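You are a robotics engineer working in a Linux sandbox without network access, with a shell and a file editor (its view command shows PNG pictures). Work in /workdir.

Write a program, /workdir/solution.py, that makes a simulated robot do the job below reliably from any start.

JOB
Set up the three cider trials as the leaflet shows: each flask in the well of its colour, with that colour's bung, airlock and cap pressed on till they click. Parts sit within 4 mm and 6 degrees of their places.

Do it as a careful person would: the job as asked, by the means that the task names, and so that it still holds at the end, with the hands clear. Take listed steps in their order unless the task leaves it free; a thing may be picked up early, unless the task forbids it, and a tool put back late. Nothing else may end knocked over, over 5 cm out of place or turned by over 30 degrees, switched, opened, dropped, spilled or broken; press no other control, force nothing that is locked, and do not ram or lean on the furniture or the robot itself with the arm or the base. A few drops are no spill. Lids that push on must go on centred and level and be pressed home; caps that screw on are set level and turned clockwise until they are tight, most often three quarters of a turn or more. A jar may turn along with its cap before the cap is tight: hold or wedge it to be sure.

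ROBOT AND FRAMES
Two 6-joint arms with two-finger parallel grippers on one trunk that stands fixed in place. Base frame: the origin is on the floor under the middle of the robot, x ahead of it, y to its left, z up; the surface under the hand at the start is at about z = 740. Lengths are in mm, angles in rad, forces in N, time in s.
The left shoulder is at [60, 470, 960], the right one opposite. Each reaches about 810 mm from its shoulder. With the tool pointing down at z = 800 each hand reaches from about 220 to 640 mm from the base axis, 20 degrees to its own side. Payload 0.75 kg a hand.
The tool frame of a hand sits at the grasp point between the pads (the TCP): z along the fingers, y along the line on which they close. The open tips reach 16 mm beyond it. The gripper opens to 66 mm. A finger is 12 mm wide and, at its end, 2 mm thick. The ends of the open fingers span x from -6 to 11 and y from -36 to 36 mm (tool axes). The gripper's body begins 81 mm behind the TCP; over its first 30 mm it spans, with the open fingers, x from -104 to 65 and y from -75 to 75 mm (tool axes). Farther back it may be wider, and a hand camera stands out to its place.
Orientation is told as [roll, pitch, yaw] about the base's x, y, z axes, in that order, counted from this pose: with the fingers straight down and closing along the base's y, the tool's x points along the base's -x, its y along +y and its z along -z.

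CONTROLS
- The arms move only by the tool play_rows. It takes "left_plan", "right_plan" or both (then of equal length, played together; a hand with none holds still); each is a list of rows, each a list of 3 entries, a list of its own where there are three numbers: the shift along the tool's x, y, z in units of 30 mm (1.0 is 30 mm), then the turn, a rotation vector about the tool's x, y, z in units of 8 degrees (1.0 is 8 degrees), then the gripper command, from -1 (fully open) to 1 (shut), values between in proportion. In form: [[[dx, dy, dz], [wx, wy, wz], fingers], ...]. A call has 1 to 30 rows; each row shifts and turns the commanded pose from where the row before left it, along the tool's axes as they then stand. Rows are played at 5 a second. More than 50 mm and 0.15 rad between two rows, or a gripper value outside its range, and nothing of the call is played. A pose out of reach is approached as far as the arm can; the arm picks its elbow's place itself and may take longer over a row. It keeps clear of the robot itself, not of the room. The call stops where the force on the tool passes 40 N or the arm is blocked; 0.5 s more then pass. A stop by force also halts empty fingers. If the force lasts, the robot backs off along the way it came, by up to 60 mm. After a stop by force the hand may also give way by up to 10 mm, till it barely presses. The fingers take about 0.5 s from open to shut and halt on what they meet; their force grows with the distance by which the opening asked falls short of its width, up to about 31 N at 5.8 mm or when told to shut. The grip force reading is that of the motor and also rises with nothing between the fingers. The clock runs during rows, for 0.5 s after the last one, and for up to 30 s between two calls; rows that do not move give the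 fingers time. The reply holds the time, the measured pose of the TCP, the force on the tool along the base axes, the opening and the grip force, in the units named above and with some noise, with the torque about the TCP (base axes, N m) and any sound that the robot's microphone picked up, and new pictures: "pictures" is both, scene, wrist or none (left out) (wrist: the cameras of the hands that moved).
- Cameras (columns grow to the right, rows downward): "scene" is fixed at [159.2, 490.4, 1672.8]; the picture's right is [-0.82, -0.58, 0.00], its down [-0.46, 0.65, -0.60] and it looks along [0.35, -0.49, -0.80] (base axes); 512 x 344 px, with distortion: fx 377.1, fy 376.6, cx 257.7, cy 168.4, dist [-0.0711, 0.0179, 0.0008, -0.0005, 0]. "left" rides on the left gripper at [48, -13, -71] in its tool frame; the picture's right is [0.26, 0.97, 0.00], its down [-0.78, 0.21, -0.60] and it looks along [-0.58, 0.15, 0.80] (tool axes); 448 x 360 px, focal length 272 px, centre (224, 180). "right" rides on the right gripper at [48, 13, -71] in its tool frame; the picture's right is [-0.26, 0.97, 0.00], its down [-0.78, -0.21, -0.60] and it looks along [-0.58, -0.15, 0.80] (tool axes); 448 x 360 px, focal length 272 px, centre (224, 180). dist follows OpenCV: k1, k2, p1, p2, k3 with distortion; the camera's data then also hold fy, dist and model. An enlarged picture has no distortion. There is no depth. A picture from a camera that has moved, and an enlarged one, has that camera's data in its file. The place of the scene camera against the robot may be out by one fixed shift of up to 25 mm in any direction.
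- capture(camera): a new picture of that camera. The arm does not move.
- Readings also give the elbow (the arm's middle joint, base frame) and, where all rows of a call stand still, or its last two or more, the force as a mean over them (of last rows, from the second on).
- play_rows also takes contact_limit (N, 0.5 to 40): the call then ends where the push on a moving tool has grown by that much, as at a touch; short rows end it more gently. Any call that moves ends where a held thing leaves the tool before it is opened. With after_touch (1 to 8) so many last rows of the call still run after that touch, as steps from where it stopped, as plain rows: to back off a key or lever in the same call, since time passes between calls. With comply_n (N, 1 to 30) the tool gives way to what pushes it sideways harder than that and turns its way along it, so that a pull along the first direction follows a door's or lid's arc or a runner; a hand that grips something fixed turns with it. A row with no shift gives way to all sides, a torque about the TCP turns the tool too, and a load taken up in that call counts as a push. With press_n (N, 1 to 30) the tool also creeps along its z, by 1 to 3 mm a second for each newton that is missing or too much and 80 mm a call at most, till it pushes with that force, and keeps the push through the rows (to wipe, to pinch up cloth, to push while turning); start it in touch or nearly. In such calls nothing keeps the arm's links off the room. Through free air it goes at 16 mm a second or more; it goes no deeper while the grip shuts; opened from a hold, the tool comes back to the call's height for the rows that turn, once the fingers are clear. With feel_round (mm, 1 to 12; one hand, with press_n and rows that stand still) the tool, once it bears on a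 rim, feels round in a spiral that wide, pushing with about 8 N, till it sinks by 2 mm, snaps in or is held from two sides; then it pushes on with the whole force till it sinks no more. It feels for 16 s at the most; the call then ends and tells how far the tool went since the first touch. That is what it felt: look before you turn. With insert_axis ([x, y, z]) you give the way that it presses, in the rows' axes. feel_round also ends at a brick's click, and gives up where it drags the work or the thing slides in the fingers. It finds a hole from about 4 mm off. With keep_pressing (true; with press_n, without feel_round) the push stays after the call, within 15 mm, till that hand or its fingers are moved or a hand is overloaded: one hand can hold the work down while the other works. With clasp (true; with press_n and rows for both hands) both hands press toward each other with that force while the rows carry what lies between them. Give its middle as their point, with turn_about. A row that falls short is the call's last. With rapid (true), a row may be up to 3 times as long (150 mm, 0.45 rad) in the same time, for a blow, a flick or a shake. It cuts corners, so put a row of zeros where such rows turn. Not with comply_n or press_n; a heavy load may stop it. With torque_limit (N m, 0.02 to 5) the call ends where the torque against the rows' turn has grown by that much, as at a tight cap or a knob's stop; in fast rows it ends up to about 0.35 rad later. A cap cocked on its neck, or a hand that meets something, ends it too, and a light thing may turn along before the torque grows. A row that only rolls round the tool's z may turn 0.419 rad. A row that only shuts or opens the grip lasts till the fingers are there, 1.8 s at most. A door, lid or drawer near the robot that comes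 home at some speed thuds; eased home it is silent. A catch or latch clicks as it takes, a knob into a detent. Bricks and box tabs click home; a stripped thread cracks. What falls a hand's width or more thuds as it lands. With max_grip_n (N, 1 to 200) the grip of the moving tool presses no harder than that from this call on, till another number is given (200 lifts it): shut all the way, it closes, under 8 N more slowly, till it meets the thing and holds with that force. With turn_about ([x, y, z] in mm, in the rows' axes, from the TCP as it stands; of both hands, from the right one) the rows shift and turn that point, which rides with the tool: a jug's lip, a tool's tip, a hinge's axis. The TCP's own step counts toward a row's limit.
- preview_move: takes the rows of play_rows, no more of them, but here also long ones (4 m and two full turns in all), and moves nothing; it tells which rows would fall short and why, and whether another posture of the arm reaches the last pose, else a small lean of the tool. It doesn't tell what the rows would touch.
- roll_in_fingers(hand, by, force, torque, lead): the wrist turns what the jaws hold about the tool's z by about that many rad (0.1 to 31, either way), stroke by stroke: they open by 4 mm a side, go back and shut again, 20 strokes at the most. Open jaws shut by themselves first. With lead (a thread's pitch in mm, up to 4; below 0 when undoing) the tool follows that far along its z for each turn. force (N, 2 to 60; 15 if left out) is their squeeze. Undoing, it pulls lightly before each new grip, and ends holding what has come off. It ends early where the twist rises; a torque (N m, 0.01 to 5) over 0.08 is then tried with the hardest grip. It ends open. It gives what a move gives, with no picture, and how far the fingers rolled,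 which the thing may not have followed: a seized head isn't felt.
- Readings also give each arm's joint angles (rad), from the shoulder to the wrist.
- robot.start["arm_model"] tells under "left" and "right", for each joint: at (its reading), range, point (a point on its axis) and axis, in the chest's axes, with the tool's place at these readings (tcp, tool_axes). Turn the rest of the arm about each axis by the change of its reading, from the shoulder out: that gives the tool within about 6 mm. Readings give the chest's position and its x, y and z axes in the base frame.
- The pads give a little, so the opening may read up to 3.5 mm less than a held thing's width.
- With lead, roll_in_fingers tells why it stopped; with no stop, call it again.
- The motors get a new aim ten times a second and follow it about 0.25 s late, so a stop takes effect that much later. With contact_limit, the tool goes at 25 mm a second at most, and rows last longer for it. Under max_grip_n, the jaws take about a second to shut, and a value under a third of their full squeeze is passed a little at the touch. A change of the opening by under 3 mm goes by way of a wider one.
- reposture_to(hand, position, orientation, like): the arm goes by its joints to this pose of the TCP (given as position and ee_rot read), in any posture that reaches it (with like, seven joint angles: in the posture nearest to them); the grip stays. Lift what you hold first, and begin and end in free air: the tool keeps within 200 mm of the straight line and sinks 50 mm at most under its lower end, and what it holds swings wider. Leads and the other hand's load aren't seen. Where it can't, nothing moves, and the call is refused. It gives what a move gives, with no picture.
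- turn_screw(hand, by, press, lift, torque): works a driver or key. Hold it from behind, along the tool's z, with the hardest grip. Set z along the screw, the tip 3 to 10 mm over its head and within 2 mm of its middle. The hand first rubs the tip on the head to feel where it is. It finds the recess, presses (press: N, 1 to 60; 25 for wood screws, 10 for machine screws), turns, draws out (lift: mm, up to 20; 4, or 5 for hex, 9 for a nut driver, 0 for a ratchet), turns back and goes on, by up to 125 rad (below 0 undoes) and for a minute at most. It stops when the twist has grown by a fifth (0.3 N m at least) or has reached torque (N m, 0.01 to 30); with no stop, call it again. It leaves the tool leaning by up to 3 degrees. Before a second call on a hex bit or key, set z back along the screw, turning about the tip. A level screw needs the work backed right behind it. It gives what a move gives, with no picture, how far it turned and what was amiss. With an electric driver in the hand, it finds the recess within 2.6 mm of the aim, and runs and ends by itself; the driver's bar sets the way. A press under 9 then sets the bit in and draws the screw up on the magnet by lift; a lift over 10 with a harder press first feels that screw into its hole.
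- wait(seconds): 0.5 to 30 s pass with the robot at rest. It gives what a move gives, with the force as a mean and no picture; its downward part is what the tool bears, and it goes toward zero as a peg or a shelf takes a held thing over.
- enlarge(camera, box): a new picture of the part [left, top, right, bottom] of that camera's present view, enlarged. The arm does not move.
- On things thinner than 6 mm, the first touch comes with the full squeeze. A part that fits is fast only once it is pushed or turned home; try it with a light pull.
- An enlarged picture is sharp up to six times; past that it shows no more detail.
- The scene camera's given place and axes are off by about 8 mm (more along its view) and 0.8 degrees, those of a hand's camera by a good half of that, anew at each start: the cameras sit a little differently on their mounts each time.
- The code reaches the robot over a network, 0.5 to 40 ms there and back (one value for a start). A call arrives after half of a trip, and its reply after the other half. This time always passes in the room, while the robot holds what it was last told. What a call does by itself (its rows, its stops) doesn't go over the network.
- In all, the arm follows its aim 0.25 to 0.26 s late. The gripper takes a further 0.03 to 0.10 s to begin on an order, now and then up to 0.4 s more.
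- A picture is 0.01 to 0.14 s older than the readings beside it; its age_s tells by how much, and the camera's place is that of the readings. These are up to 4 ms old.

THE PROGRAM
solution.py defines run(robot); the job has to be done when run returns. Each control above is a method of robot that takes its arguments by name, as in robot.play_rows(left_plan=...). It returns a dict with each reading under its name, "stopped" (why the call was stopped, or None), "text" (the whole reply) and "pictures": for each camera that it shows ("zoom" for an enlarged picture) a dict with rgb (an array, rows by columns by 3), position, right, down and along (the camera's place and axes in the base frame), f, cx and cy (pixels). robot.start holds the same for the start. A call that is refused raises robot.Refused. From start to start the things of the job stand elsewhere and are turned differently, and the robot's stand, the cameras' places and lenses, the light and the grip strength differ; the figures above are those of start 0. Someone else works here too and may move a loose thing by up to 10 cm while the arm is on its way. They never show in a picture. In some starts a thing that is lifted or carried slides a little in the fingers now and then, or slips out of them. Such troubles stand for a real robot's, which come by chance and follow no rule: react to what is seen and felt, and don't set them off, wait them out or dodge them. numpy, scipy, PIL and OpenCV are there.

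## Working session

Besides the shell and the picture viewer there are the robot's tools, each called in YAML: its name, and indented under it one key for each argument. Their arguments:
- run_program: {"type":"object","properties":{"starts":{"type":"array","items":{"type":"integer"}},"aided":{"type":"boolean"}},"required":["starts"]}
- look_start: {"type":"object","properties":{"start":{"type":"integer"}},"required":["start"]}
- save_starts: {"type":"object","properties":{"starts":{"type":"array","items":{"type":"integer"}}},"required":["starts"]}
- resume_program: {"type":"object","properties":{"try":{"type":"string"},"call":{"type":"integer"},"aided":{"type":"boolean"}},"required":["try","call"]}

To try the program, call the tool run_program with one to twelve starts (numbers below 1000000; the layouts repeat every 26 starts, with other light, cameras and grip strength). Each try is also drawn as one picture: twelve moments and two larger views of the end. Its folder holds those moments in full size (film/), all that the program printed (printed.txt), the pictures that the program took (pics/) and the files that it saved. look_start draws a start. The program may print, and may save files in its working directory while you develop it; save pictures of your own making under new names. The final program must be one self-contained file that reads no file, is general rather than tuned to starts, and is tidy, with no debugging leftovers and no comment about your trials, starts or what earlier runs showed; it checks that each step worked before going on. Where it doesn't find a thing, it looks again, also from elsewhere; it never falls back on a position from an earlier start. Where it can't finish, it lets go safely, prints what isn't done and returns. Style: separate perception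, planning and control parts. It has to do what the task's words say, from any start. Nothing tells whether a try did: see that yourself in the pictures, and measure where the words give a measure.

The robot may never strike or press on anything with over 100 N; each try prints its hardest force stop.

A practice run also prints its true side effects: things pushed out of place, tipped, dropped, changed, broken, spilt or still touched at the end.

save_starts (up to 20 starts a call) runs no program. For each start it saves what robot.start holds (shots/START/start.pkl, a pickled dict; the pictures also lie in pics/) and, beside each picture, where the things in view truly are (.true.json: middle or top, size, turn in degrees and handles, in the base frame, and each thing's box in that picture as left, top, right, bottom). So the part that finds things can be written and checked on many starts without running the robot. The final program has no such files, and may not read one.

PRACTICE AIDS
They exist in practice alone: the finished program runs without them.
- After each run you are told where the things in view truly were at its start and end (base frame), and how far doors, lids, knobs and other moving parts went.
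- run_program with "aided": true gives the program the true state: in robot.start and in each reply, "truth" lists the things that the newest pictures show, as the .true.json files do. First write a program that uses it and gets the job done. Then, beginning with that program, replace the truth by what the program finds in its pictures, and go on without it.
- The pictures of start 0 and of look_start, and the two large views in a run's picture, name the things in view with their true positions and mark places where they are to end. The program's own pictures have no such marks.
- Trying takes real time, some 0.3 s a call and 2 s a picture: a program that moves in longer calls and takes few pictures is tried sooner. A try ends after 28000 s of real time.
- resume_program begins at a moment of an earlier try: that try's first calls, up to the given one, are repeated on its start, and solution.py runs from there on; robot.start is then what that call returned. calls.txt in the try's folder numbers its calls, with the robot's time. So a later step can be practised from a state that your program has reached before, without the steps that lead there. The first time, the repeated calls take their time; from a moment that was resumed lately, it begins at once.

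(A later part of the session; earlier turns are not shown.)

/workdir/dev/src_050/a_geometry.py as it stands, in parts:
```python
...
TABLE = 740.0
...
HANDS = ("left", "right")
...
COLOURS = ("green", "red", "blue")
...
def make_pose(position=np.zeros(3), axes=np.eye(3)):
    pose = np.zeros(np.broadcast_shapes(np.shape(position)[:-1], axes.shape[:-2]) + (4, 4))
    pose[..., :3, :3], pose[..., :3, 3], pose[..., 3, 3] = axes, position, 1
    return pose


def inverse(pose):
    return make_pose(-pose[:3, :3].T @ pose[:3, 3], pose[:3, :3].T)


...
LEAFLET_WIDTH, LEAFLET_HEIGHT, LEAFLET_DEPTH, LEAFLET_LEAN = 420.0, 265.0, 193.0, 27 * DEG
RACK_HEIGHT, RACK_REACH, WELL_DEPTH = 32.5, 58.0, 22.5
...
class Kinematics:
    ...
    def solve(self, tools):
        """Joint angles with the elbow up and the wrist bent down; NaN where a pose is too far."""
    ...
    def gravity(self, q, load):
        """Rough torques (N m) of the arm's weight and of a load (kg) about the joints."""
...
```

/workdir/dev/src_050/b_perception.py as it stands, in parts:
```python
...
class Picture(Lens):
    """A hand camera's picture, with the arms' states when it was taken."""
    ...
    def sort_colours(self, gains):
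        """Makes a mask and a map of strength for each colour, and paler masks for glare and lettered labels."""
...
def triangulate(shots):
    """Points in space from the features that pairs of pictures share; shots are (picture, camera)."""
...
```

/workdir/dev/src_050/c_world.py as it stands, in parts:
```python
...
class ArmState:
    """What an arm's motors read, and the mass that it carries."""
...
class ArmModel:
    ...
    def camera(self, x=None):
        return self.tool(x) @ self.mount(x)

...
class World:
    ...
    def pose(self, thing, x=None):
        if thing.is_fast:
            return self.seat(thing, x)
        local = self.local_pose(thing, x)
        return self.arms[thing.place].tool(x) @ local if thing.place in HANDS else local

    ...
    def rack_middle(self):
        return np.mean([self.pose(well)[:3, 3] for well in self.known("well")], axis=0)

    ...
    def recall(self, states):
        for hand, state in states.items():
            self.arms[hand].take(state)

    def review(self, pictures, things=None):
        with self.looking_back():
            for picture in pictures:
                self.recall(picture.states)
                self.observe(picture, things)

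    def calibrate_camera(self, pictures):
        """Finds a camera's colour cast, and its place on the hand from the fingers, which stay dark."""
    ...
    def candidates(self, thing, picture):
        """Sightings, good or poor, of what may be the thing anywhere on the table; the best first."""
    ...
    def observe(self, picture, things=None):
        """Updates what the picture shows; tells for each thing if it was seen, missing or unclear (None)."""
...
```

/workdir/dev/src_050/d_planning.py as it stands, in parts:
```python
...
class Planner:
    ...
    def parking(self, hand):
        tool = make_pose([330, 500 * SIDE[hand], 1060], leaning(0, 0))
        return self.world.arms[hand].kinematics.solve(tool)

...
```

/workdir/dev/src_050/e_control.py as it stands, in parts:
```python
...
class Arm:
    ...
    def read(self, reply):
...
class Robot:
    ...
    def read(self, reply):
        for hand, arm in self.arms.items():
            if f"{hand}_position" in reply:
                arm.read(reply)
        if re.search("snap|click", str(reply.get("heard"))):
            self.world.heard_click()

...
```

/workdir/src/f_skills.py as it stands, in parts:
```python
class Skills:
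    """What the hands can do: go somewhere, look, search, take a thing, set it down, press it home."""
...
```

```bash
cd /workdir && cat src/e_control.py; grep -n "class Search" -A70 src/d_planning.py; grep -n "def leaflet_views" -A25 src/d_planning.py; cat dev/build.py; ls runs/052_start334/pics | tr '\n' ' '
```

```text
# ======================================================================================
# Control
# ======================================================================================

class Setback(Exception):
    """A step did not work out; it may be tried again. The weight is what that costs of the job's patience."""

    def __init__(self, reason, weight=1):
        super().__init__(reason)
        self.weight = weight


class Arm:
    """Moves one arm. Its aim, the commanded posture, runs ahead of the joints by their sag and friction."""

    OWN_SAG = np.array([0, 3.6, 1.5, 28, 5.9, 0]) * 1e-3
    LOAD_SAG = np.array([0, 4.7, 6.0, 60, 19, 0]) * 1e-3
    FRICTION = np.array([4.5, 1.3, 3.3, 1.3, 1.5, 4.0]) * 1e-3
    FRICTION_PER_TORQUE = np.array([0, 1.6, 0.7, 0, 0, 0]) * 1e-3
    MOST_MISS = 22.0  # A hand that ends farther than this from where it was sent is held up.

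    def __init__(self, robot, hand):
        self.robot, self.world, self.hand = robot, robot.world, hand
        self.model = self.world.arms[hand]
        self.kinematics = self.model.kinematics
        self.aim, self.borne, self.fingers = None, 0.0, -1.0

    @property
    def q(self):
        return self.model.state.q

    @property
    def opening(self):
        return self.model.state.opening

    def read(self, reply):
        q = self.kinematics.solve(read_pose(reply, self.hand))
        rough = self.kinematics.from_reading(reply[f"{self.hand}_joint angles"])
        if not np.abs(q - rough).max() < 0.03:
            q = rough
        if self.aim is None:
            self.aim = self.aim_at_rest(q, self.borne)
        self.model.take(ArmState(q, reply[f"{self.hand}_opening"], self.kinematics.gravity(q, self.borne)))

    # ---- the joints' softness

    def aim_at_rest(self, q, load):
        """The aim that would hold the posture if there were no friction."""
        own = self.kinematics.gravity(q, 0.0)
        return q - self.OWN_SAG * own - self.LOAD_SAG * (self.kinematics.gravity(q, load) - own)

    def friction(self, q):
        """How far the aim must run ahead of each joint before that moves."""
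        return self.FRICTION + self.FRICTION_PER_TORQUE * np.abs(self.kinematics.gravity(q, self.borne))

    def lag(self):
        return self.aim - self.aim_at_rest(self.q, self.borne)

    def got_to(self, q):
        return norm((self.kinematics.forward(q) - self.kinematics.forward(self.q))[:3, 3]) < self.MOST_MISS

    # ---- rows

    def within_reach(self, postures):
        if np.isnan(postures).any():
            raise Setback(f"the {self.hand} hand cannot reach that far")
        return postures

    def row(self, step=np.eye(4)):
        return [(step[:3, 3] / 30).tolist(), (rotation_vector(step) / (8 * DEG)).round(8).tolist(), self.fingers]

    def rows_through(self, aims):
        poses, rows = self.kinematics.forward(aims), []
        for before, after in zip(poses, poses[1:]):
            step = inverse(before) @ after
            parts = int(max(norm(step[:3, 3]) / 48, norm(rotation_vector(step)) / 0.145)) + 1
            stations = [blend(before, after, share) for share in np.linspace(0, 1, parts + 1)]
            rows += [self.row(inverse(a) @ b) for a, b in zip(stations, stations[1:])]
        return rows + [self.row()]

    def play(self, aims):
        """Takes the aim through these, and notices if the arm is stopped or a held thing is gone."""
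        aims = self.within_reach(np.array([self.aim, *aims]))
        rows = self.rows_through(aims)
        for part in np.array_split(np.arange(len(rows)), -(-len(rows) // 30)):
            reply = self.robot.call("play_rows", **{f"{self.hand}_plan": [rows[i] for i in part]}, pictures="none")
            held = self.world.held_by(self.hand)
            if held and self.opening < 3:
                self.world.lost(held)
                self.borne, self.aim = 0.0, self.aim_at_rest(self.q, 0.0)
                raise Setback(f"the {held} slipped out of the fingers")
            if reply["stopped"]:
                self.aim = self.aim_at_rest(self.q, self.borne)
                raise Setback(f"the {self.hand} hand was stopped: {reply['stopped']}")
        self.aim = aims[-1]

    def set_opening(self, opening):
        self.fingers = float(np.clip(1 - 2 * opening / FULL_OPENING, -1, 1))
        self.play([])

    # ---- moves by the joints

    def aims_for(self, path, lag):
        """The aims that take the joints through the readings, and the lag that they have come to at the end."""
        aims, path = [], np.array(path)
        for step, friction, aim in zip(np.diff([self.q, *path], axis=0), self.friction(path),
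                                       self.aim_at_rest(path, self.borne)):
            lag = np.clip(lag + 6 * step, -friction, friction)
            aims.append(aim + lag)
        return np.array(aims), lag

    def aims_without_turn(self, path, lag, point):
        """Like aims_for, but only a point of the tool keeps to the path, and the commanded axes stay as they are.

        As the joints' lags change, the tool will then truly turn, and the path is bent to allow for that.
        If it would turn by much, the plain aims are the better ones.
        """
        axes, tools = self.kinematics.forward(self.aim)[:3, :3], self.kinematics.forward(np.array(path))
        turn, points = np.zeros(3), tools[:, :3, :3] @ point + tools[:, :3, 3]
        for _ in range(40):
            turned = rotation(turn) @ tools[:, :3, :3]
            aims, last_lag = self.aims_for(self.kinematics.solve(make_pose(points - turned @ point, turned)), lag)
            _, wrists, _, aimed = self.kinematics.links(self.within_reach(aims))
            turn += 0.1 * rotation_vector(axes @ aimed[-1, :3, :3].T)
        if norm(turn) > 1.5 * DEG:
            return self.aims_for(path, lag)
        return self.kinematics.solve(make_pose(wrists + self.kinematics.hand * axes[:, 2], axes)), last_lag

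    def follow(self, path, push=None, point=None):
        """Goes through joint readings: in free air, or in touch and bearing down with the push.

        If only a point of the tool matters, the rows are mere shifts, which repeat far better than turns.
        """
        lag = self.lag()
        self.borne = self.world.load(self.hand) - (push or 0) / GRAVITY
        aims, lag = self.aims_for(path, lag) if point is None else self.aims_without_turn(path, lag, point)
        self.play(aims)
        if push is None and self.got_to(path[-1]):
            # A joint that has just run trails by its friction, any other by no more; the rest is the model's error.
            friction = self.friction(self.q)
            lag = np.where(np.abs(lag) > 0.9 * friction, lag, self.lag().clip(-friction, friction))
            self.aim = self.aim_at_rest(self.q, self.borne) + lag

    def paced(self, start, poses, pace):
        """Joint readings from the start through true poses, at most pace mm apart, eased in and out."""
        readings = self.model.reading_for(np.array(poses), self.world.load(self.hand))
        corners = np.vstack([start, self.within_reach(readings)])
        effort = np.cumsum([0, *(self.kinematics.efforts(corners, lever=300) + 1e-6)])
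        count = int(effort[-1] / pace) + 1
        speed = np.convolve(np.ones(count), np.ones(3 if count > 2 else 1))
        stations = np.cumsum(speed) / speed.sum() * effort[-1]
        return [*np.column_stack([np.interp(stations, effort, joint) for joint in corners.T])]

    def travel(self, legs):
        """Goes along the legs of a path, each a row of true postures, and back if it is held up; tells which."""
        path, pace = [self.q], 30 if self.world.held_by(self.hand) else 45
        for leg in legs:
            path += self.paced(path[-1], self.kinematics.forward(leg[1:]), pace)
        self.follow(path[1:])
        if not (arrived := self.got_to(path[-1])):
            self.follow(path[-2::-1])
        return arrived

    def slide(self, goal, push=None):
        """Goes straight to a true pose."""
        start = self.model.tool()
        count = int(norm(goal[:3, 3] - start[:3, 3]) / 25) + 1
        poses = [blend(start, goal, (i + 1) / count) for i in range(count)]
        self.follow(self.paced(self.q, poses, pace=12), push)

    def back_out(self, distance):
        """Raises the open hand along its pads."""
        self.get_to(backed_out(self.model.tool(), distance))

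    def rise(self, height):
        self.get_to(shifted(self.model.tool(), UP * height))

    def get_to(self, goal):
        """Slides to a pose, and once more if a push that was left over has used up much of the way."""
        self.slide(goal)
        if norm(goal[:3, 3] - self.model.tool()[:3, 3]) > 12:
            self.slide(goal)

    def relax(self):
        """Stops pushing and stops bearing, and stays where it is."""
        self.borne = 0.0
        self.play([self.aim_at_rest(self.q, 0.0)])

    # ---- fine moves

    def unturned(self, goal, point):
        """The tool with its axes as they are, and with one of its points where the goal has it."""
        tool = self.model.tool()
        return shifted(tool, transform(goal, point) - transform(tool, point))

    def shift(self, goal, point, push):
        """Takes a point of the tool to where the goal has it."""
        self.follow(self.paced(self.q, [self.unturned(goal, point)], pace=12), push, point)

    def run_in(self, goal):
        """The shift to a pose a little above the goal, from which waist, shoulder and elbow all have
        some way to run, the last two in the sense in which they would go on downwards."""
        size = 2.0 if self.borne > 0.2 else 1.0
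        starts = shifted(backed_out(goal, 6 * size), circle(2.2 * size, 0, 24))
        q = self.kinematics.solve(goal)
        strokes = ((q - self.kinematics.solve(starts)) / self.friction(q))[:, :3]
        strokes *= np.sign(q - self.kinematics.solve(shifted(goal, UP)))[:3] * [0, 1, 1] + [1, 0, 0]
        strokes[:, 0] = np.abs(strokes[:, 0])
        return starts[np.nan_to_num(strokes.min(axis=1), nan=-9).argmax(), :3, 3] - goal[:3, 3]

    def settle(self, goal, point, tolerance, leeway=2.5):
        """Comes down to a true pose till a point of the tool is within the tolerance of its place there.

        Each try takes the same run-in, so that friction holds the joints back alike and the miss can be made good.
        If it gets no closer, the tolerance times the leeway will do.
        """
        run_in = self.run_in(goal)
        if norm(rotation_vector(goal @ inverse(self.model.tool()))) > 2 * DEG:
            self.slide(shifted(goal, run_in))
        held_up = []
        for allowance in (1, 1, 1, 1.2, 1.5, 2):
            end, path = self.unturned(goal, point), [self.q]
            for share in (1, 1, 0.6, 0.25, 0):
                path += self.paced(path[-1], [shifted(end, share * run_in)], pace=12)
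            self.follow(path[1:], point=point)
            miss = transform(goal, point) - transform(self.model.tool(), point)
            held_up.append(miss[2] < -3)
            if norm(miss / tolerance) < allowance or sum(held_up[-2:]) == 2:
                break
        if norm(miss / tolerance) > leeway:
            raise Setback(f"the {self.hand} hand does not get where it is sent")


class Robot:
    """The two arms and their cameras; every reply goes into the world model."""

    def __init__(self, robot, world):
        self.robot, self.world = robot, world
        self.arms = {hand: Arm(self, hand) for hand in HANDS}
        self.read(robot.start)

    def read(self, reply):
        for hand, arm in self.arms.items():
            if f"{hand}_position" in reply:
                arm.read(reply)
        if re.search("snap|click", str(reply.get("heard"))):
            self.world.heard_click()

    def call(self, control, **arguments):
        try:
            reply = getattr(self.robot, control)(**arguments)
        except self.robot.Refused as refusal:
            raise Setback(f"{control} was refused: {refusal}") from refusal
        self.read(reply)
        return reply

    def picture(self, hand, window=None):
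        """A new picture of a hand's camera, or an enlarged one of a window of its view."""
        if window is None:
            data = self.call("capture", camera=hand)["pictures"][hand]
        else:
            data = self.call("enlarge", camera=hand, box=window)["pictures"]["zoom"]
        return Picture(hand, data, {name: arm.state for name, arm in self.world.arms.items()})
593:class Search:
594-    """Chooses views of the table by the chance that they show the things that are missing."""
595-
596-    CELLS = box(np.arange(215, 800, 25), np.arange(-675, 676, 25), (TABLE + 10,))
597-    LEAST_PROMISE = 0.0012
598-
599-    def __init__(self, planner, things):
600-        self.planner, self.world = planner, planner.world
601-        self.cells, self.chances = self.CELLS.copy(), {}
602-        for ledge in self.world.ledges():
603-            self.cells[ledge.distance(self.CELLS - 5 * UP) < 0, 2] = ledge.top + 10
604-        for thing in things:
605-            chance = np.ones(len(self.cells))
606-            if thing.may_have_tumbled:
607-                chance += 100 * np.exp(-0.5 * (np.linalg.norm(self.cells - thing.last_seen, axis=1) / 90) ** 2)
608-            self.chances[thing] = np.outer((0, 1) if thing.kind == "flask" else (1, 0.2), chance / chance.sum())
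609-        self.views = [view for hand in HANDS for view in self.scattered_views(hand)]
610-
611-    def scattered_views(self, hand):
612-        """Easy postures high over the hand's side of the table; other ones for each search."""
613-        arm = self.world.arms[hand]
614-        x, y, z, turn, tilt = self.planner.random.uniform((230, -30, 1000, -90, -15), (570, 630, 1060, 90, 28),
615-                                                          (1500, 5)).T
616-        positions = np.column_stack([x, y * SIDE[hand], z])
617-        outward = positions - arm.kinematics.shoulder
618-        tools = make_pose(positions, leaning(np.arctan2(outward[:, 1], outward[:, 0]) + turn * DEG, tilt * DEG))
619-        postures = arm.posture(tools)
620-        easy = arm.kinematics.strain(postures, False) < 1.2
621-        return [View(hand, q, self.quality(hand, tool, [])) for q, tool in zip(postures[easy], tools[easy])]
622-
623-    def quality(self, hand, tool, solids):
624-        """How well a small part in each cell would be seen from above, and a flask's label from the side."""
625-        arm = self.world.arms[hand]
626-        camera, solids = tool @ arm.mount(), finger_solids(tool, FULL_OPENING) + solids
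627-        eye = camera[:3, 3]
628-
629-        def sight(points, margin):
630-            seen = arm.lens.contains(arm.lens.project(camera, points), 15 + 2.5 * margin)
631-            for solid in solids:
632-                seen[seen] = ~solid.hides(eye, points[seen], margin)
633-            distance = np.linalg.norm(points - eye, axis=1)
634-            return seen, distance, (eye[2] - points[:, 2]) / distance
635-
636-        seen, distance, steepness = sight(self.cells, 4)
637-        for_parts = seen * np.clip((620 - distance) / 200, 0, 1) * (steepness > 0.55)
638-        seen, distance, steepness = sight(self.cells + 45 * UP, 9)
639-        for_flasks = seen * np.clip((750 - distance) / 250, 0, 1) * np.clip((0.82 - steepness) / 0.1, 0, 1)
640-        return np.array([for_parts, for_flasks])
641-
642-    def next_view(self, hands):
643-        """The hand and the posture that promise most, or None when little is left to see."""
644-        missing = [chance for thing, chance in self.chances.items() if not thing.place]
645-        chance, room, best = np.mean(missing, axis=0), self.planner.room(), None
646-        opaque = self.world.furniture() + [solid for t in self.world.known() for solid in self.world.solids_of(t)]
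647-
648-        def promise(view):
649-            travel = np.abs(view.q - self.world.arms[view.hand].state.q).sum()
650-            return (chance * view.quality).sum() / (1 + 0.12 * travel)
651-
652-        # A view can only get worse by what stands in the room, so only the most hopeful need a closer check.
653-        for view in sorted((view for view in self.views if view.hand in hands), key=promise, reverse=True):
654-            if promise(view) <= (promise(best) if best else self.LEAST_PROMISE):
655-                break
656-            kinematics = self.world.arms[view.hand].kinematics
657-            free = room.clearance(kinematics, view.q, FULL_OPENING) > 25
658-            view.quality = free * self.quality(view.hand, kinematics.forward(view.q), opaque)
659-            if promise(view) > (promise(best) if best else self.LEAST_PROMISE):
660-                best = view
661-        if best is None:
662-            return None
663-        self.views.remove(best)
519:    def leaflet_views(self):
520-        """High postures over the rack's near side, from which each hand sees what stands behind it from two sides."""
521-        rack = self.world.rack_middle()
522-        for hand, slant in itertools.product(HANDS, (25 * DEG, 3 * DEG)):
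523-            arm = self.world.arms[hand]
524-            tools, sight_lines = self.views_of(hand, rack + [270, 0, 70], 330)
525-            postures = arm.posture(tools)
526-            cost = arm.kinematics.strain(postures, False) + np.linalg.norm(sight_lines, axis=1) / 200
527-            cost += 6 * np.abs(np.arctan2(sight_lines[:, 1], sight_lines[:, 0]) + SIDE[hand] * slant)
528-            cost += 100 * ((tools[:, 2, 3] < 990) | (np.abs(rack[0] - 45 - tools[:, 0, 3]) > 85))
529-            if cost.min(initial=100) < 100:
530-                yield hand, postures[cost.argmin()]
531-
532-    def rough_shares(self, thing, scene, eyes):
533-        """About how much of a thing the scene lets one see from each eye."""
534-        marks = np.vstack(thing.shape.marks)
535-        probes = transform(self.world.pose(thing), marks[np.linspace(0, len(marks) - 1, 9).astype(int)])
536-        return 1 - np.mean([np.any([solid.hides(probe, eyes, 0) for solid in scene.solids], axis=0)
537-                            for probe in probes], axis=0)
538-
539-    def path_to_view(self, hand, things, near=None, across=None, elevations=(15, 75), distance=150):
540-        """A path to a posture from which the hand's camera sees the things, or None: close to the posture
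541-        near, from about the given distance, and if it can, square to the level direction across."""
542-        world, arm = self.world, self.world.arms[hand]
543-        centre = np.mean([world.mark_centre(thing) for thing in things], axis=0)
544-        tools, sight_lines = self.views_of(hand, centre, distance)
import sys,glob
parts=sorted(glob.glob('/workdir/src/[a-z]_*.py'))+[f'/workdir/dev/{n}.py' for n in sys.argv[1:]]
open('/workdir/solution.py','w').write('\n\n'.join(open(p).read().strip('\n')+'\n' for p in parts))
000_left.json 000_left.png 000_right.json 000_right.png 000_scene.json 000_scene.png 008_left.json 008_left.png 010_left.json 010_left.png 012_left.json 012_left.png 015_left.json 015_left.png 018_left.json 018_left.png 020_left.json 020_left.png 023_right.json 023_right.png 025_right.json 025_right.png 027_right.json 027_right.png 030_right.json 030_right.png 034_right.json 034_right.png 036_right.json 036_right.png 039_left.json 039_left.png 041_left.json 041_left.png 045_left.json 045_left.png 048_right.json 048_right.png 050_left.json 050_left.png 053_right.json 053_right.png 055_left.json 055_left.png 058_right.json 058_right.png 060_left.json 060_left.png 063_left.json 063_left.png 065_right.json 065_right.png 068_right.json 068_right.png 070_left.json 070_left.png 074_right.json 074_right.png 077_left.json 077_left.png 079_right.json 079_right.png 081_right.json 081_right.png 084_left.json 084_left.png 088_right.json 088_right.png 090_right.json 090_right.png 092_left.json 092_left.png 095_left.json 095_left.png 097_right.json 097_right.png 100_left.json 100_left.png 102_left.json 102_left.png 104_right.json 104_right.png 108_left.json 108_left.png 110_right.json 110_right.png 113_left.json 113_left.png 115_left.json 115_left.png 117_left.json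 117_left.png 120_right.json 120_right.png 122_right.json 122_right.png 126_right.json 126_right.png 128_left.json 128_left.png 130_right.json 130_right.png 133_left.json 133_left.png 135_left.json 135_left.png 138_right.json 138_right.png 140_right.json 140_right.png 
```

```bash
cd /workdir && cat > dev/sv.py <<'EOF'
import sys,glob,pickle,re,json,time
exec('\n'.join(open(p).read() for p in sorted(glob.glob('/workdir/src/[a-z]_*.py'))))
class Fake:
    Refused=Exception
    def __init__(s,start): s.start=start
def load(start_no,d):
    start=pickle.load(open(f'/workdir/shots/{start_no}/start.pkl','rb'))
    sk=Skills(Fake(start)); w=sk.world
    states={}
    for h in HANDS:
        q=sk.planner.parking(h); a=w.arms[h]
        states[h]=ArmState(q,66.0,a.kinematics.gravity(q,0.0))
    park=dict(states)
    pics=[]
    for f in sorted(glob.glob(d+'/pics/*.json')):
        n=f.split('/')[-1][:-5]; h=n.split('_')[1]
        if n.startswith('000') or h not in HANDS: continue
        j=json.load(open(f)); j['rgb']=cv2.imread(f[:-4]+'png')[...,::-1].copy()
        a=w.arms[h]
        cam=make_pose(j['position'],Rotation.from_matrix(np.column_stack([j['right'],j['down'],j['along']])).as_matrix())
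        q=a.kinematics.solve(cam@inverse(a.nominal_mount))
        states=dict(park); states[h]=ArmState(q,66.0,a.kinematics.gravity(q,0.0))
        p=Picture(h,j,states); p.name=n; pics.append(p)
    return sk,w,pics
if __name__=='__main__':
    sk,w,pics=load(334,'/workdir/runs/052_start334')
    first=pics[:12]
    for h in HANDS:
        w.calibrate_camera([p for p in first if p.hand==h]); print(h,w.arms[h].gains,w.estimate.x[w.arms[h].mounting].round(3))
    wells=[w.things['well',c] for c in COLOURS]
    for p in first*2+pics[12:]:
        w.recall(p.states); p.sort_colours(w.arms[p.hand].gains)
        c={t.colour:[f'm{s.match:.2f} v{s.in_sight:.2f} sw{s.swelling:.1f} sc{s.scale:.1f} {s.pose[:3,3].round()}' for s in w.candidates(t,p)] for t in wells if not t.place}
        r=w.observe(p,wells)
        print(p.name,list(r.values()),[w.pose(t)[:3,3].round().tolist() if t.place else None for t in wells],{k:v for k,v in c.items() if v})
EOF
time python dev/sv.py; python -c "
import json
for t in json.load(open('/workdir/shots/334/pics/000_scene.true.json')): print(t)" | head -30
```

```text
left [0.974537  1.0169082 1.0095923] [ 4.256 -4.835  0.253  0.006 -0.     0.009]
right [0.97821355 1.0181407  1.0044743 ] [ 8.730e+00  1.701e+00 -9.797e+00 -5.000e-03 -2.000e-03  4.000e-03]
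008_left [None, None, None] [None, None, None] {}
010_left [True, None, None] [[494.0, -93.0, 772.0], None, None] {'green': ['m0.84 v1.00 sw0.2 sc0.6 [506. -99. 783.]'], 'red': ['m1.00 v0.41 sw0.1 sc0.7 [506.   8. 775.]'], 'blue': ['m0.23 v1.00 sw1.1 sc0.5 [ 663. -266.  769.]']}
012_left [True, True, None] [[489.0, -102.0, 773.0], [488.0, 8.0, 772.0], None] {'red': ['m1.00 v1.00 sw-0.1 sc0.9 [488.   6. 773.]']}
015_left [None, None, None] [[489.0, -102.0, 773.0], [488.0, 8.0, 772.0], None] {}
018_left [False, False, None] [[489.0, -102.0, 773.0], None, None] {'blue': ['m0.51 v0.44 sw1.5 sc0.4 [ 617. -255.  772.]']}
020_left [True, None, None] [[487.0, -100.0, 772.0], None, None] {'red': ['m0.20 v1.00 sw0.9 sc0.5 [ 381. -415.  770.]'], 'blue': ['m0.75 v1.00 sw-0.0 sc0.8 [ 490. -208.  770.]']}
023_right [None, None, None] [[487.0, -100.0, 772.0], None, None] {}
025_right [None, None, None] [[487.0, -100.0, 772.0], None, None] {}
027_right [None, None, None] [[487.0, -100.0, 772.0], None, None] {}
030_right [True, True, None] [[491.0, -103.0, 772.0], [493.0, 7.0, 773.0], None] {'red': ['m1.00 v0.71 sw-0.1 sc0.8 [505.  15. 786.]'], 'blue': ['m1.00 v0.41 sw-0.3 sc1.1 [ 479. -203.  775.]']}
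034_right [True, True, None] [[496.0, -101.0, 773.0], [495.0, 9.0, 772.0], None] {}
036_right [None, None, None] [[496.0, -101.0, 773.0], [495.0, 9.0, 772.0], None] {}
008_left [None, None, None] [[496.0, -101.0, 773.0], [495.0, 9.0, 772.0], None] {}
010_left [True, True, None] [[494.0, -99.0, 773.0], [493.0, 10.0, 772.0], None] {}
012_left [True, True, None] [[494.0, -99.0, 772.0], [493.0, 10.0, 773.0], None] {}
015_left [None, None, None] [[494.0, -99.0, 772.0], [493.0, 10.0, 773.0], None] {}
018_left [False, False, None] [[494.0, -99.0, 772.0], [493.0, 10.0, 773.0], None] {'blue': ['m0.49 v0.44 sw1.4 sc0.4 [ 623. -255.  772.]']}
020_left [True, None, None] [[494.0, -99.0, 772.0], [493.0, 11.0, 773.0], None] {'blue': ['m0.74 v1.00 sw-0.1 sc0.8 [ 495. -207.  771.]']}
023_right [None, None, None] [[494.0, -99.0, 772.0], [493.0, 11.0, 773.0], None] {}
025_right [None, None, None] [[494.0, -99.0, 772.0], [493.0, 11.0, 773.0], None] {}
027_right [None, None, None] [[494.0, -99.0, 772.0], [493.0, 11.0, 773.0], None] {}
030_right [True, True, None] [[494.0, -99.0, 772.0], [493.0, 11.0, 773.0], None] {'blue': ['m1.00 v0.41 sw-0.3 sc1.1 [ 495. -208.  772.]']}
034_right [True, True, None] [[494.0, -98.0, 772.0], [493.0, 11.0, 773.0], None] {}
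036_right [None, None, None] [[494.0, -98.0, 772.0], [493.0, 11.0, 773.0], None] {}
039_left [None, None, None] [[494.0, -98.0, 772.0], [493.0, 11.0, 773.0], None] {}
041_left [None, None, None] [[494.0, -98.0, 772.0], [493.0, 11.0, 773.0], None] {}
045_left [True, None, None] [[494.0, -98.0, 772.0], [493.0, 12.0, 773.0], None] {'blue': ['m0.63 v0.64 sw0.1 sc0.7 [ 495. -208.  772.]']}
048_right [None, None, None] [[494.0, -98.0, 772.0], [493.0, 12.0, 773.0], None] {}
050_left [None, None, None] [[494.0, -98.0, 772.0], [493.0, 12.0, 773.0], None] {}
053_right [None, None, None] [[494.0, -98.0, 772.0], [493.0, 12.0, 773.0], None] {}
055_left [None, None, None] [[494.0, -98.0, 772.0], [493.0, 12.0, 773.0], None] {}
058_right [None, True, None] [[494.0, -98.0, 772.0], [493.0, 12.0, 773.0], None] {}
060_left [None, True, None] [[494.0, -97.0, 772.0], [493.0, 12.0, 773.0], None] {'blue': ['m0.50 v0.33 sw2.3 sc0.4 [ 618. -233.  771.]']}
063_left [None, None, None] [[494.0, -97.0, 772.0], [493.0, 12.0, 773.0], None] {}
065_right [None, None, None] [[494.0, -97.0, 772.0], [493.0, 12.0, 773.0], None] {}
068_right [False, False, None] [[494.0, -97.0, 772.0], [493.0, 12.0, 773.0], None] {'blue': ['m0.60 v1.00 sw-0.2 sc0.8 [ 497. -210.  770.]']}
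070_left [None, True, None] [[493.0, -97.0, 772.0], [492.0, 13.0, 773.0], None] {}
074_right [None, None, None] [[493.0, -97.0, 772.0], [492.0, 13.0, 773.0], None] {}
077_left [None, None, None] [[493.0, -97.0, 772.0], [492.0, 13.0, 773.0], None] {'blue': ['m0.11 v1.00 sw-0.2 sc0.7 [296. 273. 774.]']}
079_right [None, None, None] [[493.0, -97.0, 772.0], [492.0, 13.0, 773.0], None] {'blue': ['m0.96 v0.29 sw-0.1 sc0.7 [ 499. -201.  772.]']}
081_right [None, None, None] [[493.0, -97.0, 772.0], [492.0, 13.0, 773.0], None] {}
084_left [False, False, None] [[493.0, -97.0, 772.0], [492.0, 13.0, 773.0], None] {'blue': ['m0.17 v1.00 sw1.7 sc0.3 [ 619. -246.  772.]']}
088_right [True, False, None] [[494.0, -97.0, 772.0], [492.0, 13.0, 773.0], None] {'blue': ['m0.17 v0.68 sw0.6 sc0.5 [298. 254. 777.]']}
090_right [None, None, None] [[494.0, -97.0, 772.0], [492.0, 13.0, 773.0], None] {}
092_left [None, None, None] [[494.0, -97.0, 772.0], [492.0, 13.0, 773.0], None] {}
095_left [True, True, None] [[493.0, -96.0, 772.0], [492.0, 13.0, 773.0], None] {}
097_right [None, True, None] [[493.0, -97.0, 772.0], [492.0, 13.0, 773.0], None] {}
100_left [None, None, None] [[493.0, -97.0, 772.0], [492.0, 13.0, 773.0], None] {}
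102_left [None, None, None] [[493.0, -97.0, 772.0], [492.0, 13.0, 773.0], None] {}
104_right [True, True, None] [[493.0, -97.0, 772.0], [492.0, 13.0, 773.0], None] {}
108_left [True, True, None] [[493.0, -97.0, 772.0], [492.0, 13.0, 773.0], None] {}
110_right [None, None, None] [[493.0, -97.0, 772.0], [492.0, 13.0, 773.0], None] {}
113_left [True, True, None] [[493.0, -97.0, 772.0], [492.0, 13.0, 773.0], None] {'blue': ['m0.19 v1.00 sw1.2 sc0.5 [ 623. -260.  769.]']}
115_left [True, True, None] [[494.0, -96.0, 772.0], [492.0, 13.0, 773.0], None] {}
117_left [None, None, None] [[494.0, -96.0, 772.0], [492.0, 13.0, 773.0], None] {}
120_right [None, None, None] [[494.0, -96.0, 772.0], [492.0, 13.0, 773.0], None] {}
122_right [None, None, None] [[494.0, -96.0, 772.0], [492.0, 13.0, 773.0], None] {}
126_right [None, True, None] [[494.0, -96.0, 772.0], [492.0, 13.0, 773.0], None] {}
128_left [None, None, None] [[494.0, -96.0, 772.0], [492.0, 13.0, 773.0], None] {}
130_right [None, None, None] [[494.0, -96.0, 772.0], [492.0, 13.0, 773.0], None] {}
133_left [True, True, True] [[494.0, -97.0, 772.0], [493.0, 13.0, 773.0], [495.0, -206.0, 773.0]] {'blue': ['m0.81 v0.60 sw-0.0 sc0.9 [ 494. -207.  774.]']}
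135_left [None, None, None] [[494.0, -97.0, 772.0], [493.0, 13.0, 773.0], [495.0, -206.0, 773.0]] {}
138_right [None, None, None] [[494.0, -97.0, 772.0], [493.0, 13.0, 773.0], [495.0, -206.0, 773.0]] {}
140_right [None, None, None] [[494.0, -97.0, 772.0], [493.0, 13.0, 773.0], [495.0, -206.0, 773.0]] {}
time_s
things
real	0m11.402s
user	0m13.447s
sys	0m0.730s
```

```bash
cd /workdir && cat > dev/sv2.py <<'EOF'
__name__='x'
exec(open('/workdir/dev/sv.py').read())
sk,w,pics=load(334,'/workdir/runs/052_start334')
for h in HANDS: w.calibrate_camera([p for p in pics[:12] if p.hand==h])
rows=[]
for n in ['010_left','020_left','068_right','113_left']:
    p=next(p for p in pics if p.name==n); p.sort_colours(w.arms[p.hand].gains)
    rows.append(np.hstack([p.rgb[...,::-1],np.dstack([p.masks['blue']*255]*3),np.dstack([p.pale['blue']*255]*3)]))
cv2.imwrite('/workdir/dev/m.png',np.vstack(rows))
EOF
python dev/sv2.py; sed -n 1,140p src/a_geometry.py
```

```text
"""Sets up the three cider trials: flasks into their wells, then bungs, airlocks and caps.

The parts of this file, in order:
  geometry    poses, convex solids, the shapes of the things and of the hand, arm kinematics
  perception  outlines found in the hand cameras' pictures, and a filter that estimates from
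              them where the things are and how far the arms' readings are off
  planning    grasps, places to set a thing down, viewpoints and collision-free paths
  control     arm moves with friction fed forward, grips and presses
  job         the leaflet's steps, each one checked before the next

Lengths are in mm, angles in rad, forces in N. A pose is a 4 x 4 matrix.
"""
import contextlib
import functools
import itertools
import re
from dataclasses import dataclass, field

import cv2
import numpy as np
from scipy import ndimage
from scipy.sparse.csgraph import dijkstra
from scipy.spatial import ConvexHull
from scipy.spatial.transform import Rotation

# ======================================================================================
# Geometry
# ======================================================================================

DEG = np.pi / 180
UP = np.array([0.0, 0.0, 1.0])
GRAVITY = 9.81
TABLE = 740.0
TABLE_AREA = ((190.0, 860.0), (-720.0, 720.0))
HANDS = ("left", "right")
SIDE = {"left": 1, "right": -1}
COLOURS = ("green", "red", "blue")
FINGERS_DOWN = np.diag([-1.0, 1.0, -1.0])
FULL_OPENING = 66.0


def other(hand):
    return HANDS[1 - HANDS.index(hand)]


def norm(vector):
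    return float(np.linalg.norm(vector))


def rotation(vector):
    return cv2.Rodrigues(np.asarray(vector, float))[0]


def rotation_vector(matrix):
    return Rotation.from_matrix(matrix[:3, :3]).as_rotvec()


def turn_about(axis, angles):
    """Rotation matrices about a coordinate axis."""
    i, j = (axis + 1) % 3, (axis + 2) % 3
    matrices = np.zeros(np.shape(angles) + (3, 3))
    matrices[..., axis, axis] = 1
    matrices[..., i, i] = matrices[..., j, j] = np.cos(angles)
    matrices[..., j, i] = np.sin(angles)
    matrices[..., i, j] = -matrices[..., j, i]
    return matrices


turn_x, turn_y, turn_z = (functools.partial(turn_about, axis) for axis in range(3))


def make_pose(position=np.zeros(3), axes=np.eye(3)):
    pose = np.zeros(np.broadcast_shapes(np.shape(position)[:-1], axes.shape[:-2]) + (4, 4))
    pose[..., :3, :3], pose[..., :3, 3], pose[..., 3, 3] = axes, position, 1
    return pose


def inverse(pose):
    return make_pose(-pose[:3, :3].T @ pose[:3, 3], pose[:3, :3].T)


def transform(pose, points):
    return points @ pose[:3, :3].T + pose[:3, 3]


def shifted(pose, shift):
    return make_pose(pose[..., :3, 3] + shift, pose[..., :3, :3])


def blend(start, end, share):
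    turn = rotation(share * rotation_vector(end @ inverse(start)))
    return make_pose(start[:3, 3] + share * (end[:3, 3] - start[:3, 3]), turn @ start[:3, :3])


def angle_between(a, b):
    return float(np.arctan2(norm(np.cross(a, b)), a @ b))


def shortest_turn(a, b):
    """The rotation that takes direction a to direction b."""
    axis = np.cross(a, b)
    return rotation(axis / max(norm(axis), 1e-9) * angle_between(a, b))


def leaning(azimuth, tilt):
    """Tool axes with the fingers leaning from straight down towards the azimuth."""
    return turn_z(azimuth) @ turn_y(-tilt) @ FINGERS_DOWN


def tipped(azimuth, tilt):
    """Axes of a thing whose z is tipped from the vertical towards the azimuth; on its side, its y is up."""
    return turn_z(azimuth + np.pi / 2) @ turn_x(tilt)


def is_lying(pose):
    return abs(pose[2, 2]) < 0.7


def azimuth_of(vector):
    return float(np.arctan2(vector[1], vector[0]))


def circle(radius, z, count):
    angles = np.linspace(0, 2 * np.pi, count, endpoint=False)
    return np.stack([radius * np.cos(angles), radius * np.sin(angles), np.full(count, z)], axis=1)


def revolved(profile, count=16):
    return np.vstack([circle(radius, z, count) for radius, z in profile])


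def box(xs, ys, zs):
    return np.array(list(itertools.product(xs, ys, zs)), float)


class Solid:
    """A convex body, given by its corners."""

    def __init__(self, corners, planes=None):
        if planes is None:
```

View /workdir/dev/m.png

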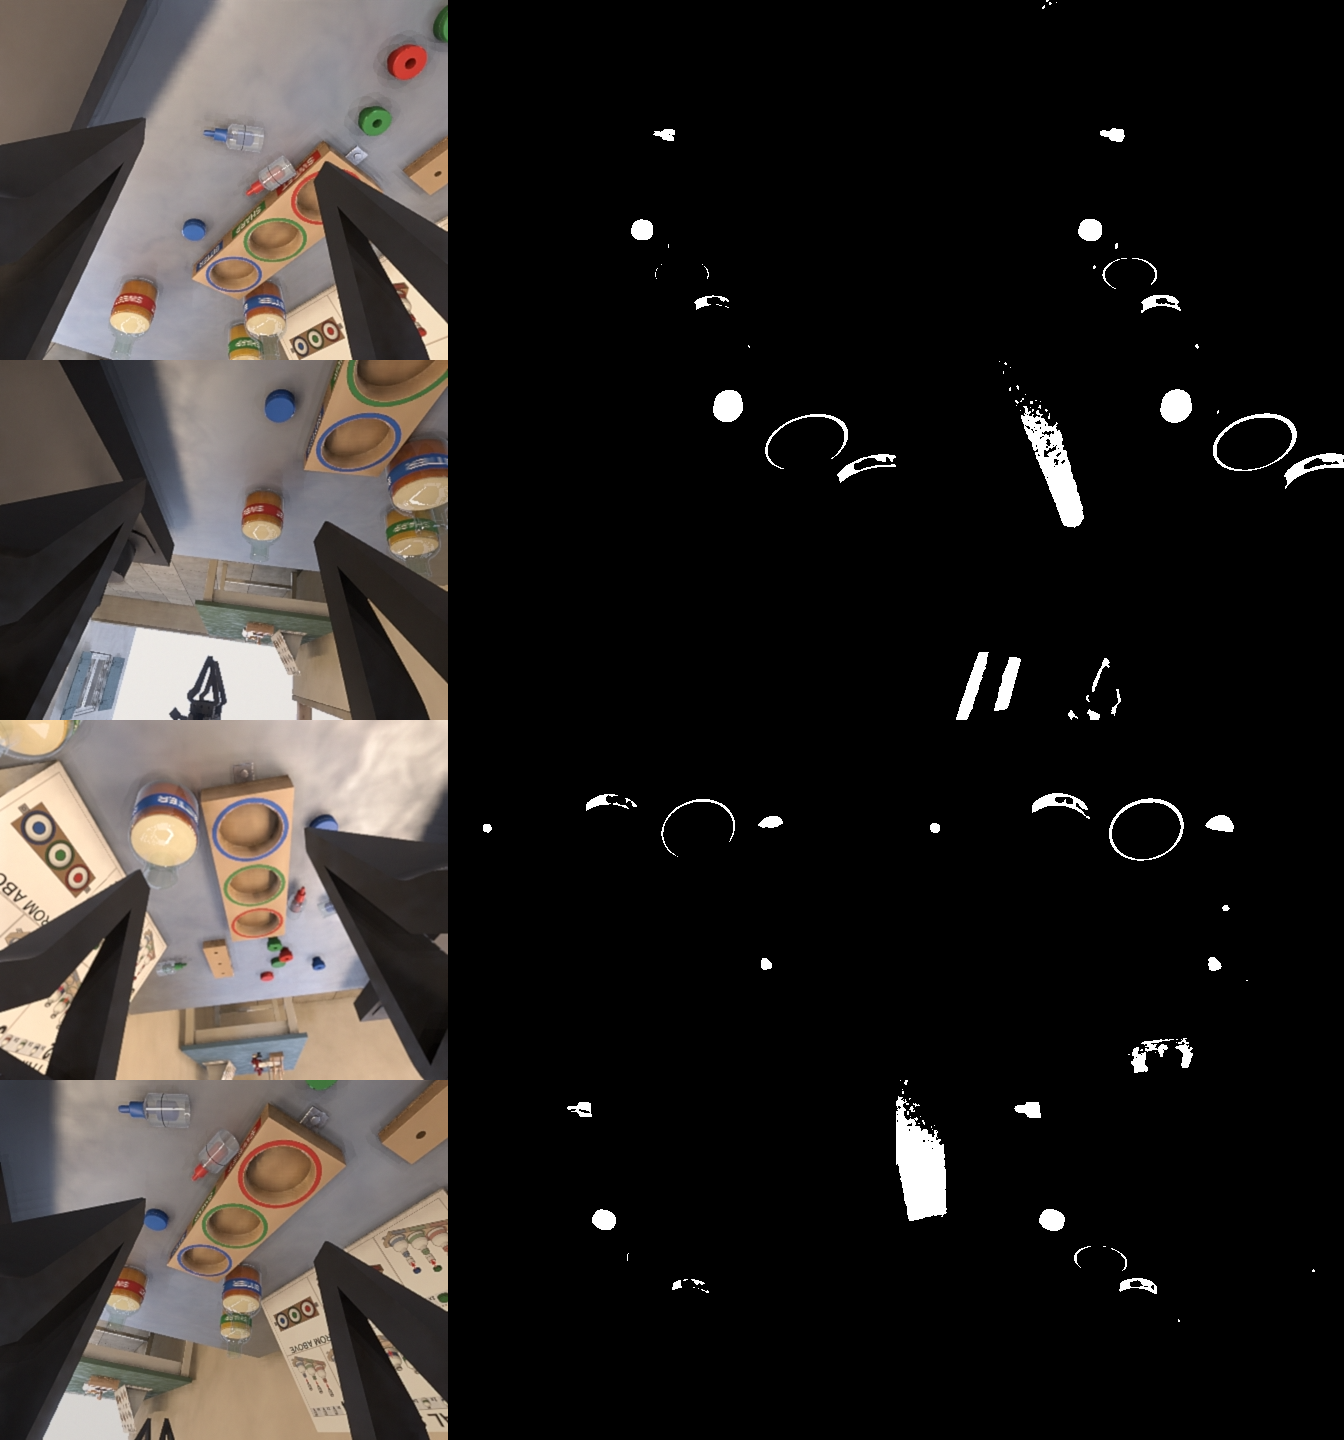

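```bash
cd /workdir && cat > dev/sv3.py <<'EOF'
__name__='x'
import resource
exec(open('/workdir/dev/sv.py').read())
sk,w,pics=load(334,'/workdir/runs/052_start334')
for h in HANDS: w.calibrate_camera([p for p in pics[:12] if p.hand==h])
wells=[w.things['well',c] for c in COLOURS]
w.review(pics[:12]*2,wells)
for sel in (pics[:12]+pics[-4:],pics):
    shots=[]
    for p in sel:
        w.recall(p.states); shots.append((p,w.arms[p.hand].camera()))
    t=time.time(); pts=triangulate(shots); r=w.rack_middle()
    n=((pts[:,2]>TABLE+15)&(pts[:,2]<TABLE+LEAFLET_HEIGHT)&(pts[:,0]>r[0]+RACK_REACH+25)).sum()
    print(len(sel),'pictures',len(pts),'points',n,'used; votes MB',n*n*8/1e6,'t',time.time()-t, 'rss',resource.getrusage(resource.RUSAGE_SELF).ru_maxrss/1e3)
EOF
python dev/sv3.py; ls runs | grep -E "^0(37|39|52)_" | tr '\n' ' '; ls shots | tr '\n' ' '
```

```text
16 pictures 2400 points 2173 used; votes MB 37.775432 t 1.1448791027069092 rss 232.352
52 pictures 9550 points 8187 used; votes MB 536.215752 t 6.025447607040405 rss 235.108
037_start303 037_start304 037_start305 037_start306 037_start307 037_start308 037_start309 037_start310 037_start311 037_start312 037_start313 037_start314 039_start315 039_start316 039_start317 039_start318 039_start319 039_start320 039_start321 039_start322 039_start323 039_start324 039_start325 039_start326 052_start327 052_start328 052_start329 052_start330 052_start331 052_start332 052_start333 052_start334 052_start335 052_start336 052_start337 052_start338 0 1 10 11 12 13 14 15 16 17 18 19 2 20 21 22 23 24 25 3 334 4 5 6 7 8 9 
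```

save_starts:
  starts: [315,316,317,318,319,320,321,322,323,324,325,326,327,328,329,330,331,332,333,335]

```text
shots/315: start.pkl, pics/000_scene.true.json, pics/000_right.true.json, pics/000_left.true.json
shots/316: start.pkl, pics/000_scene.true.json, pics/000_right.true.json, pics/000_left.true.json
shots/317: start.pkl, pics/000_scene.true.json, pics/000_right.true.json, pics/000_left.true.json
shots/318: start.pkl, pics/000_scene.true.json, pics/000_right.true.json, pics/000_left.true.json
shots/319: start.pkl, pics/000_scene.true.json, pics/000_right.true.json, pics/000_left.true.json
shots/320: start.pkl, pics/000_scene.true.json, pics/000_right.true.json, pics/000_left.true.json
shots/321: start.pkl, pics/000_scene.true.json, pics/000_right.true.json, pics/000_left.true.json
shots/322: start.pkl, pics/000_scene.true.json, pics/000_right.true.json, pics/000_left.true.json
shots/323: start.pkl, pics/000_scene.true.json, pics/000_right.true.json, pics/000_left.true.json
shots/324: start.pkl, pics/000_scene.true.json, pics/000_right.true.json, pics/000_left.true.json
shots/325: start.pkl, pics/000_scene.true.json, pics/000_right.true.json, pics/000_left.true.json
shots/326: start.pkl, pics/000_scene.true.json, pics/000_right.true.json, pics/000_left.true.json
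shots/327: start.pkl, pics/000_scene.true.json, pics/000_right.true.json, pics/000_left.true.json
shots/328: start.pkl, pics/000_scene.true.json, pics/000_right.true.json, pics/000_left.true.json
shots/329: start.pkl, pics/000_scene.true.json, pics/000_right.true.json, pics/000_left.true.json
shots/330: start.pkl, pics/000_scene.true.json, pics/000_right.true.json, pics/000_left.true.json
shots/331: start.pkl, pics/000_scene.true.json, pics/000_right.true.json, pics/000_left.true.json
shots/332: start.pkl, pics/000_scene.true.json, pics/000_right.true.json, pics/000_left.true.json
shots/333: start.pkl, pics/000_scene.true.json, pics/000_right.true.json, pics/000_left.true.json
shots/335: start.pkl, pics/000_scene.true.json, pics/000_right.true.json, pics/000_left.true.json
```

save_starts:
  starts: [303,304,305,306,307,308,309,310,311,312,313,314,336,337,338]

```text
shots/303: start.pkl, pics/000_scene.true.json, pics/000_right.true.json, pics/000_left.true.json
shots/304: start.pkl, pics/000_scene.true.json, pics/000_right.true.json, pics/000_left.true.json
shots/305: start.pkl, pics/000_scene.true.json, pics/000_right.true.json, pics/000_left.true.json
shots/306: start.pkl, pics/000_scene.true.json, pics/000_right.true.json, pics/000_left.true.json
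shots/307: start.pkl, pics/000_scene.true.json, pics/000_right.true.json, pics/000_left.true.json
shots/308: start.pkl, pics/000_scene.true.json, pics/000_right.true.json, pics/000_left.true.json
shots/309: start.pkl, pics/000_scene.true.json, pics/000_right.true.json, pics/000_left.true.json
shots/310: start.pkl, pics/000_scene.true.json, pics/000_right.true.json, pics/000_left.true.json
shots/311: start.pkl, pics/000_scene.true.json, pics/000_right.true.json, pics/000_left.true.json
shots/312: start.pkl, pics/000_scene.true.json, pics/000_right.true.json, pics/000_left.true.json
shots/313: start.pkl, pics/000_scene.true.json, pics/000_right.true.json, pics/000_left.true.json
shots/314: start.pkl, pics/000_scene.true.json, pics/000_right.true.json, pics/000_left.true.json
shots/336: start.pkl, pics/000_scene.true.json, pics/000_right.true.json, pics/000_left.true.json
shots/337: start.pkl, pics/000_scene.true.json, pics/000_right.true.json, pics/000_left.true.json
shots/338: start.pkl, pics/000_scene.true.json, pics/000_right.true.json, pics/000_left.true.json
```

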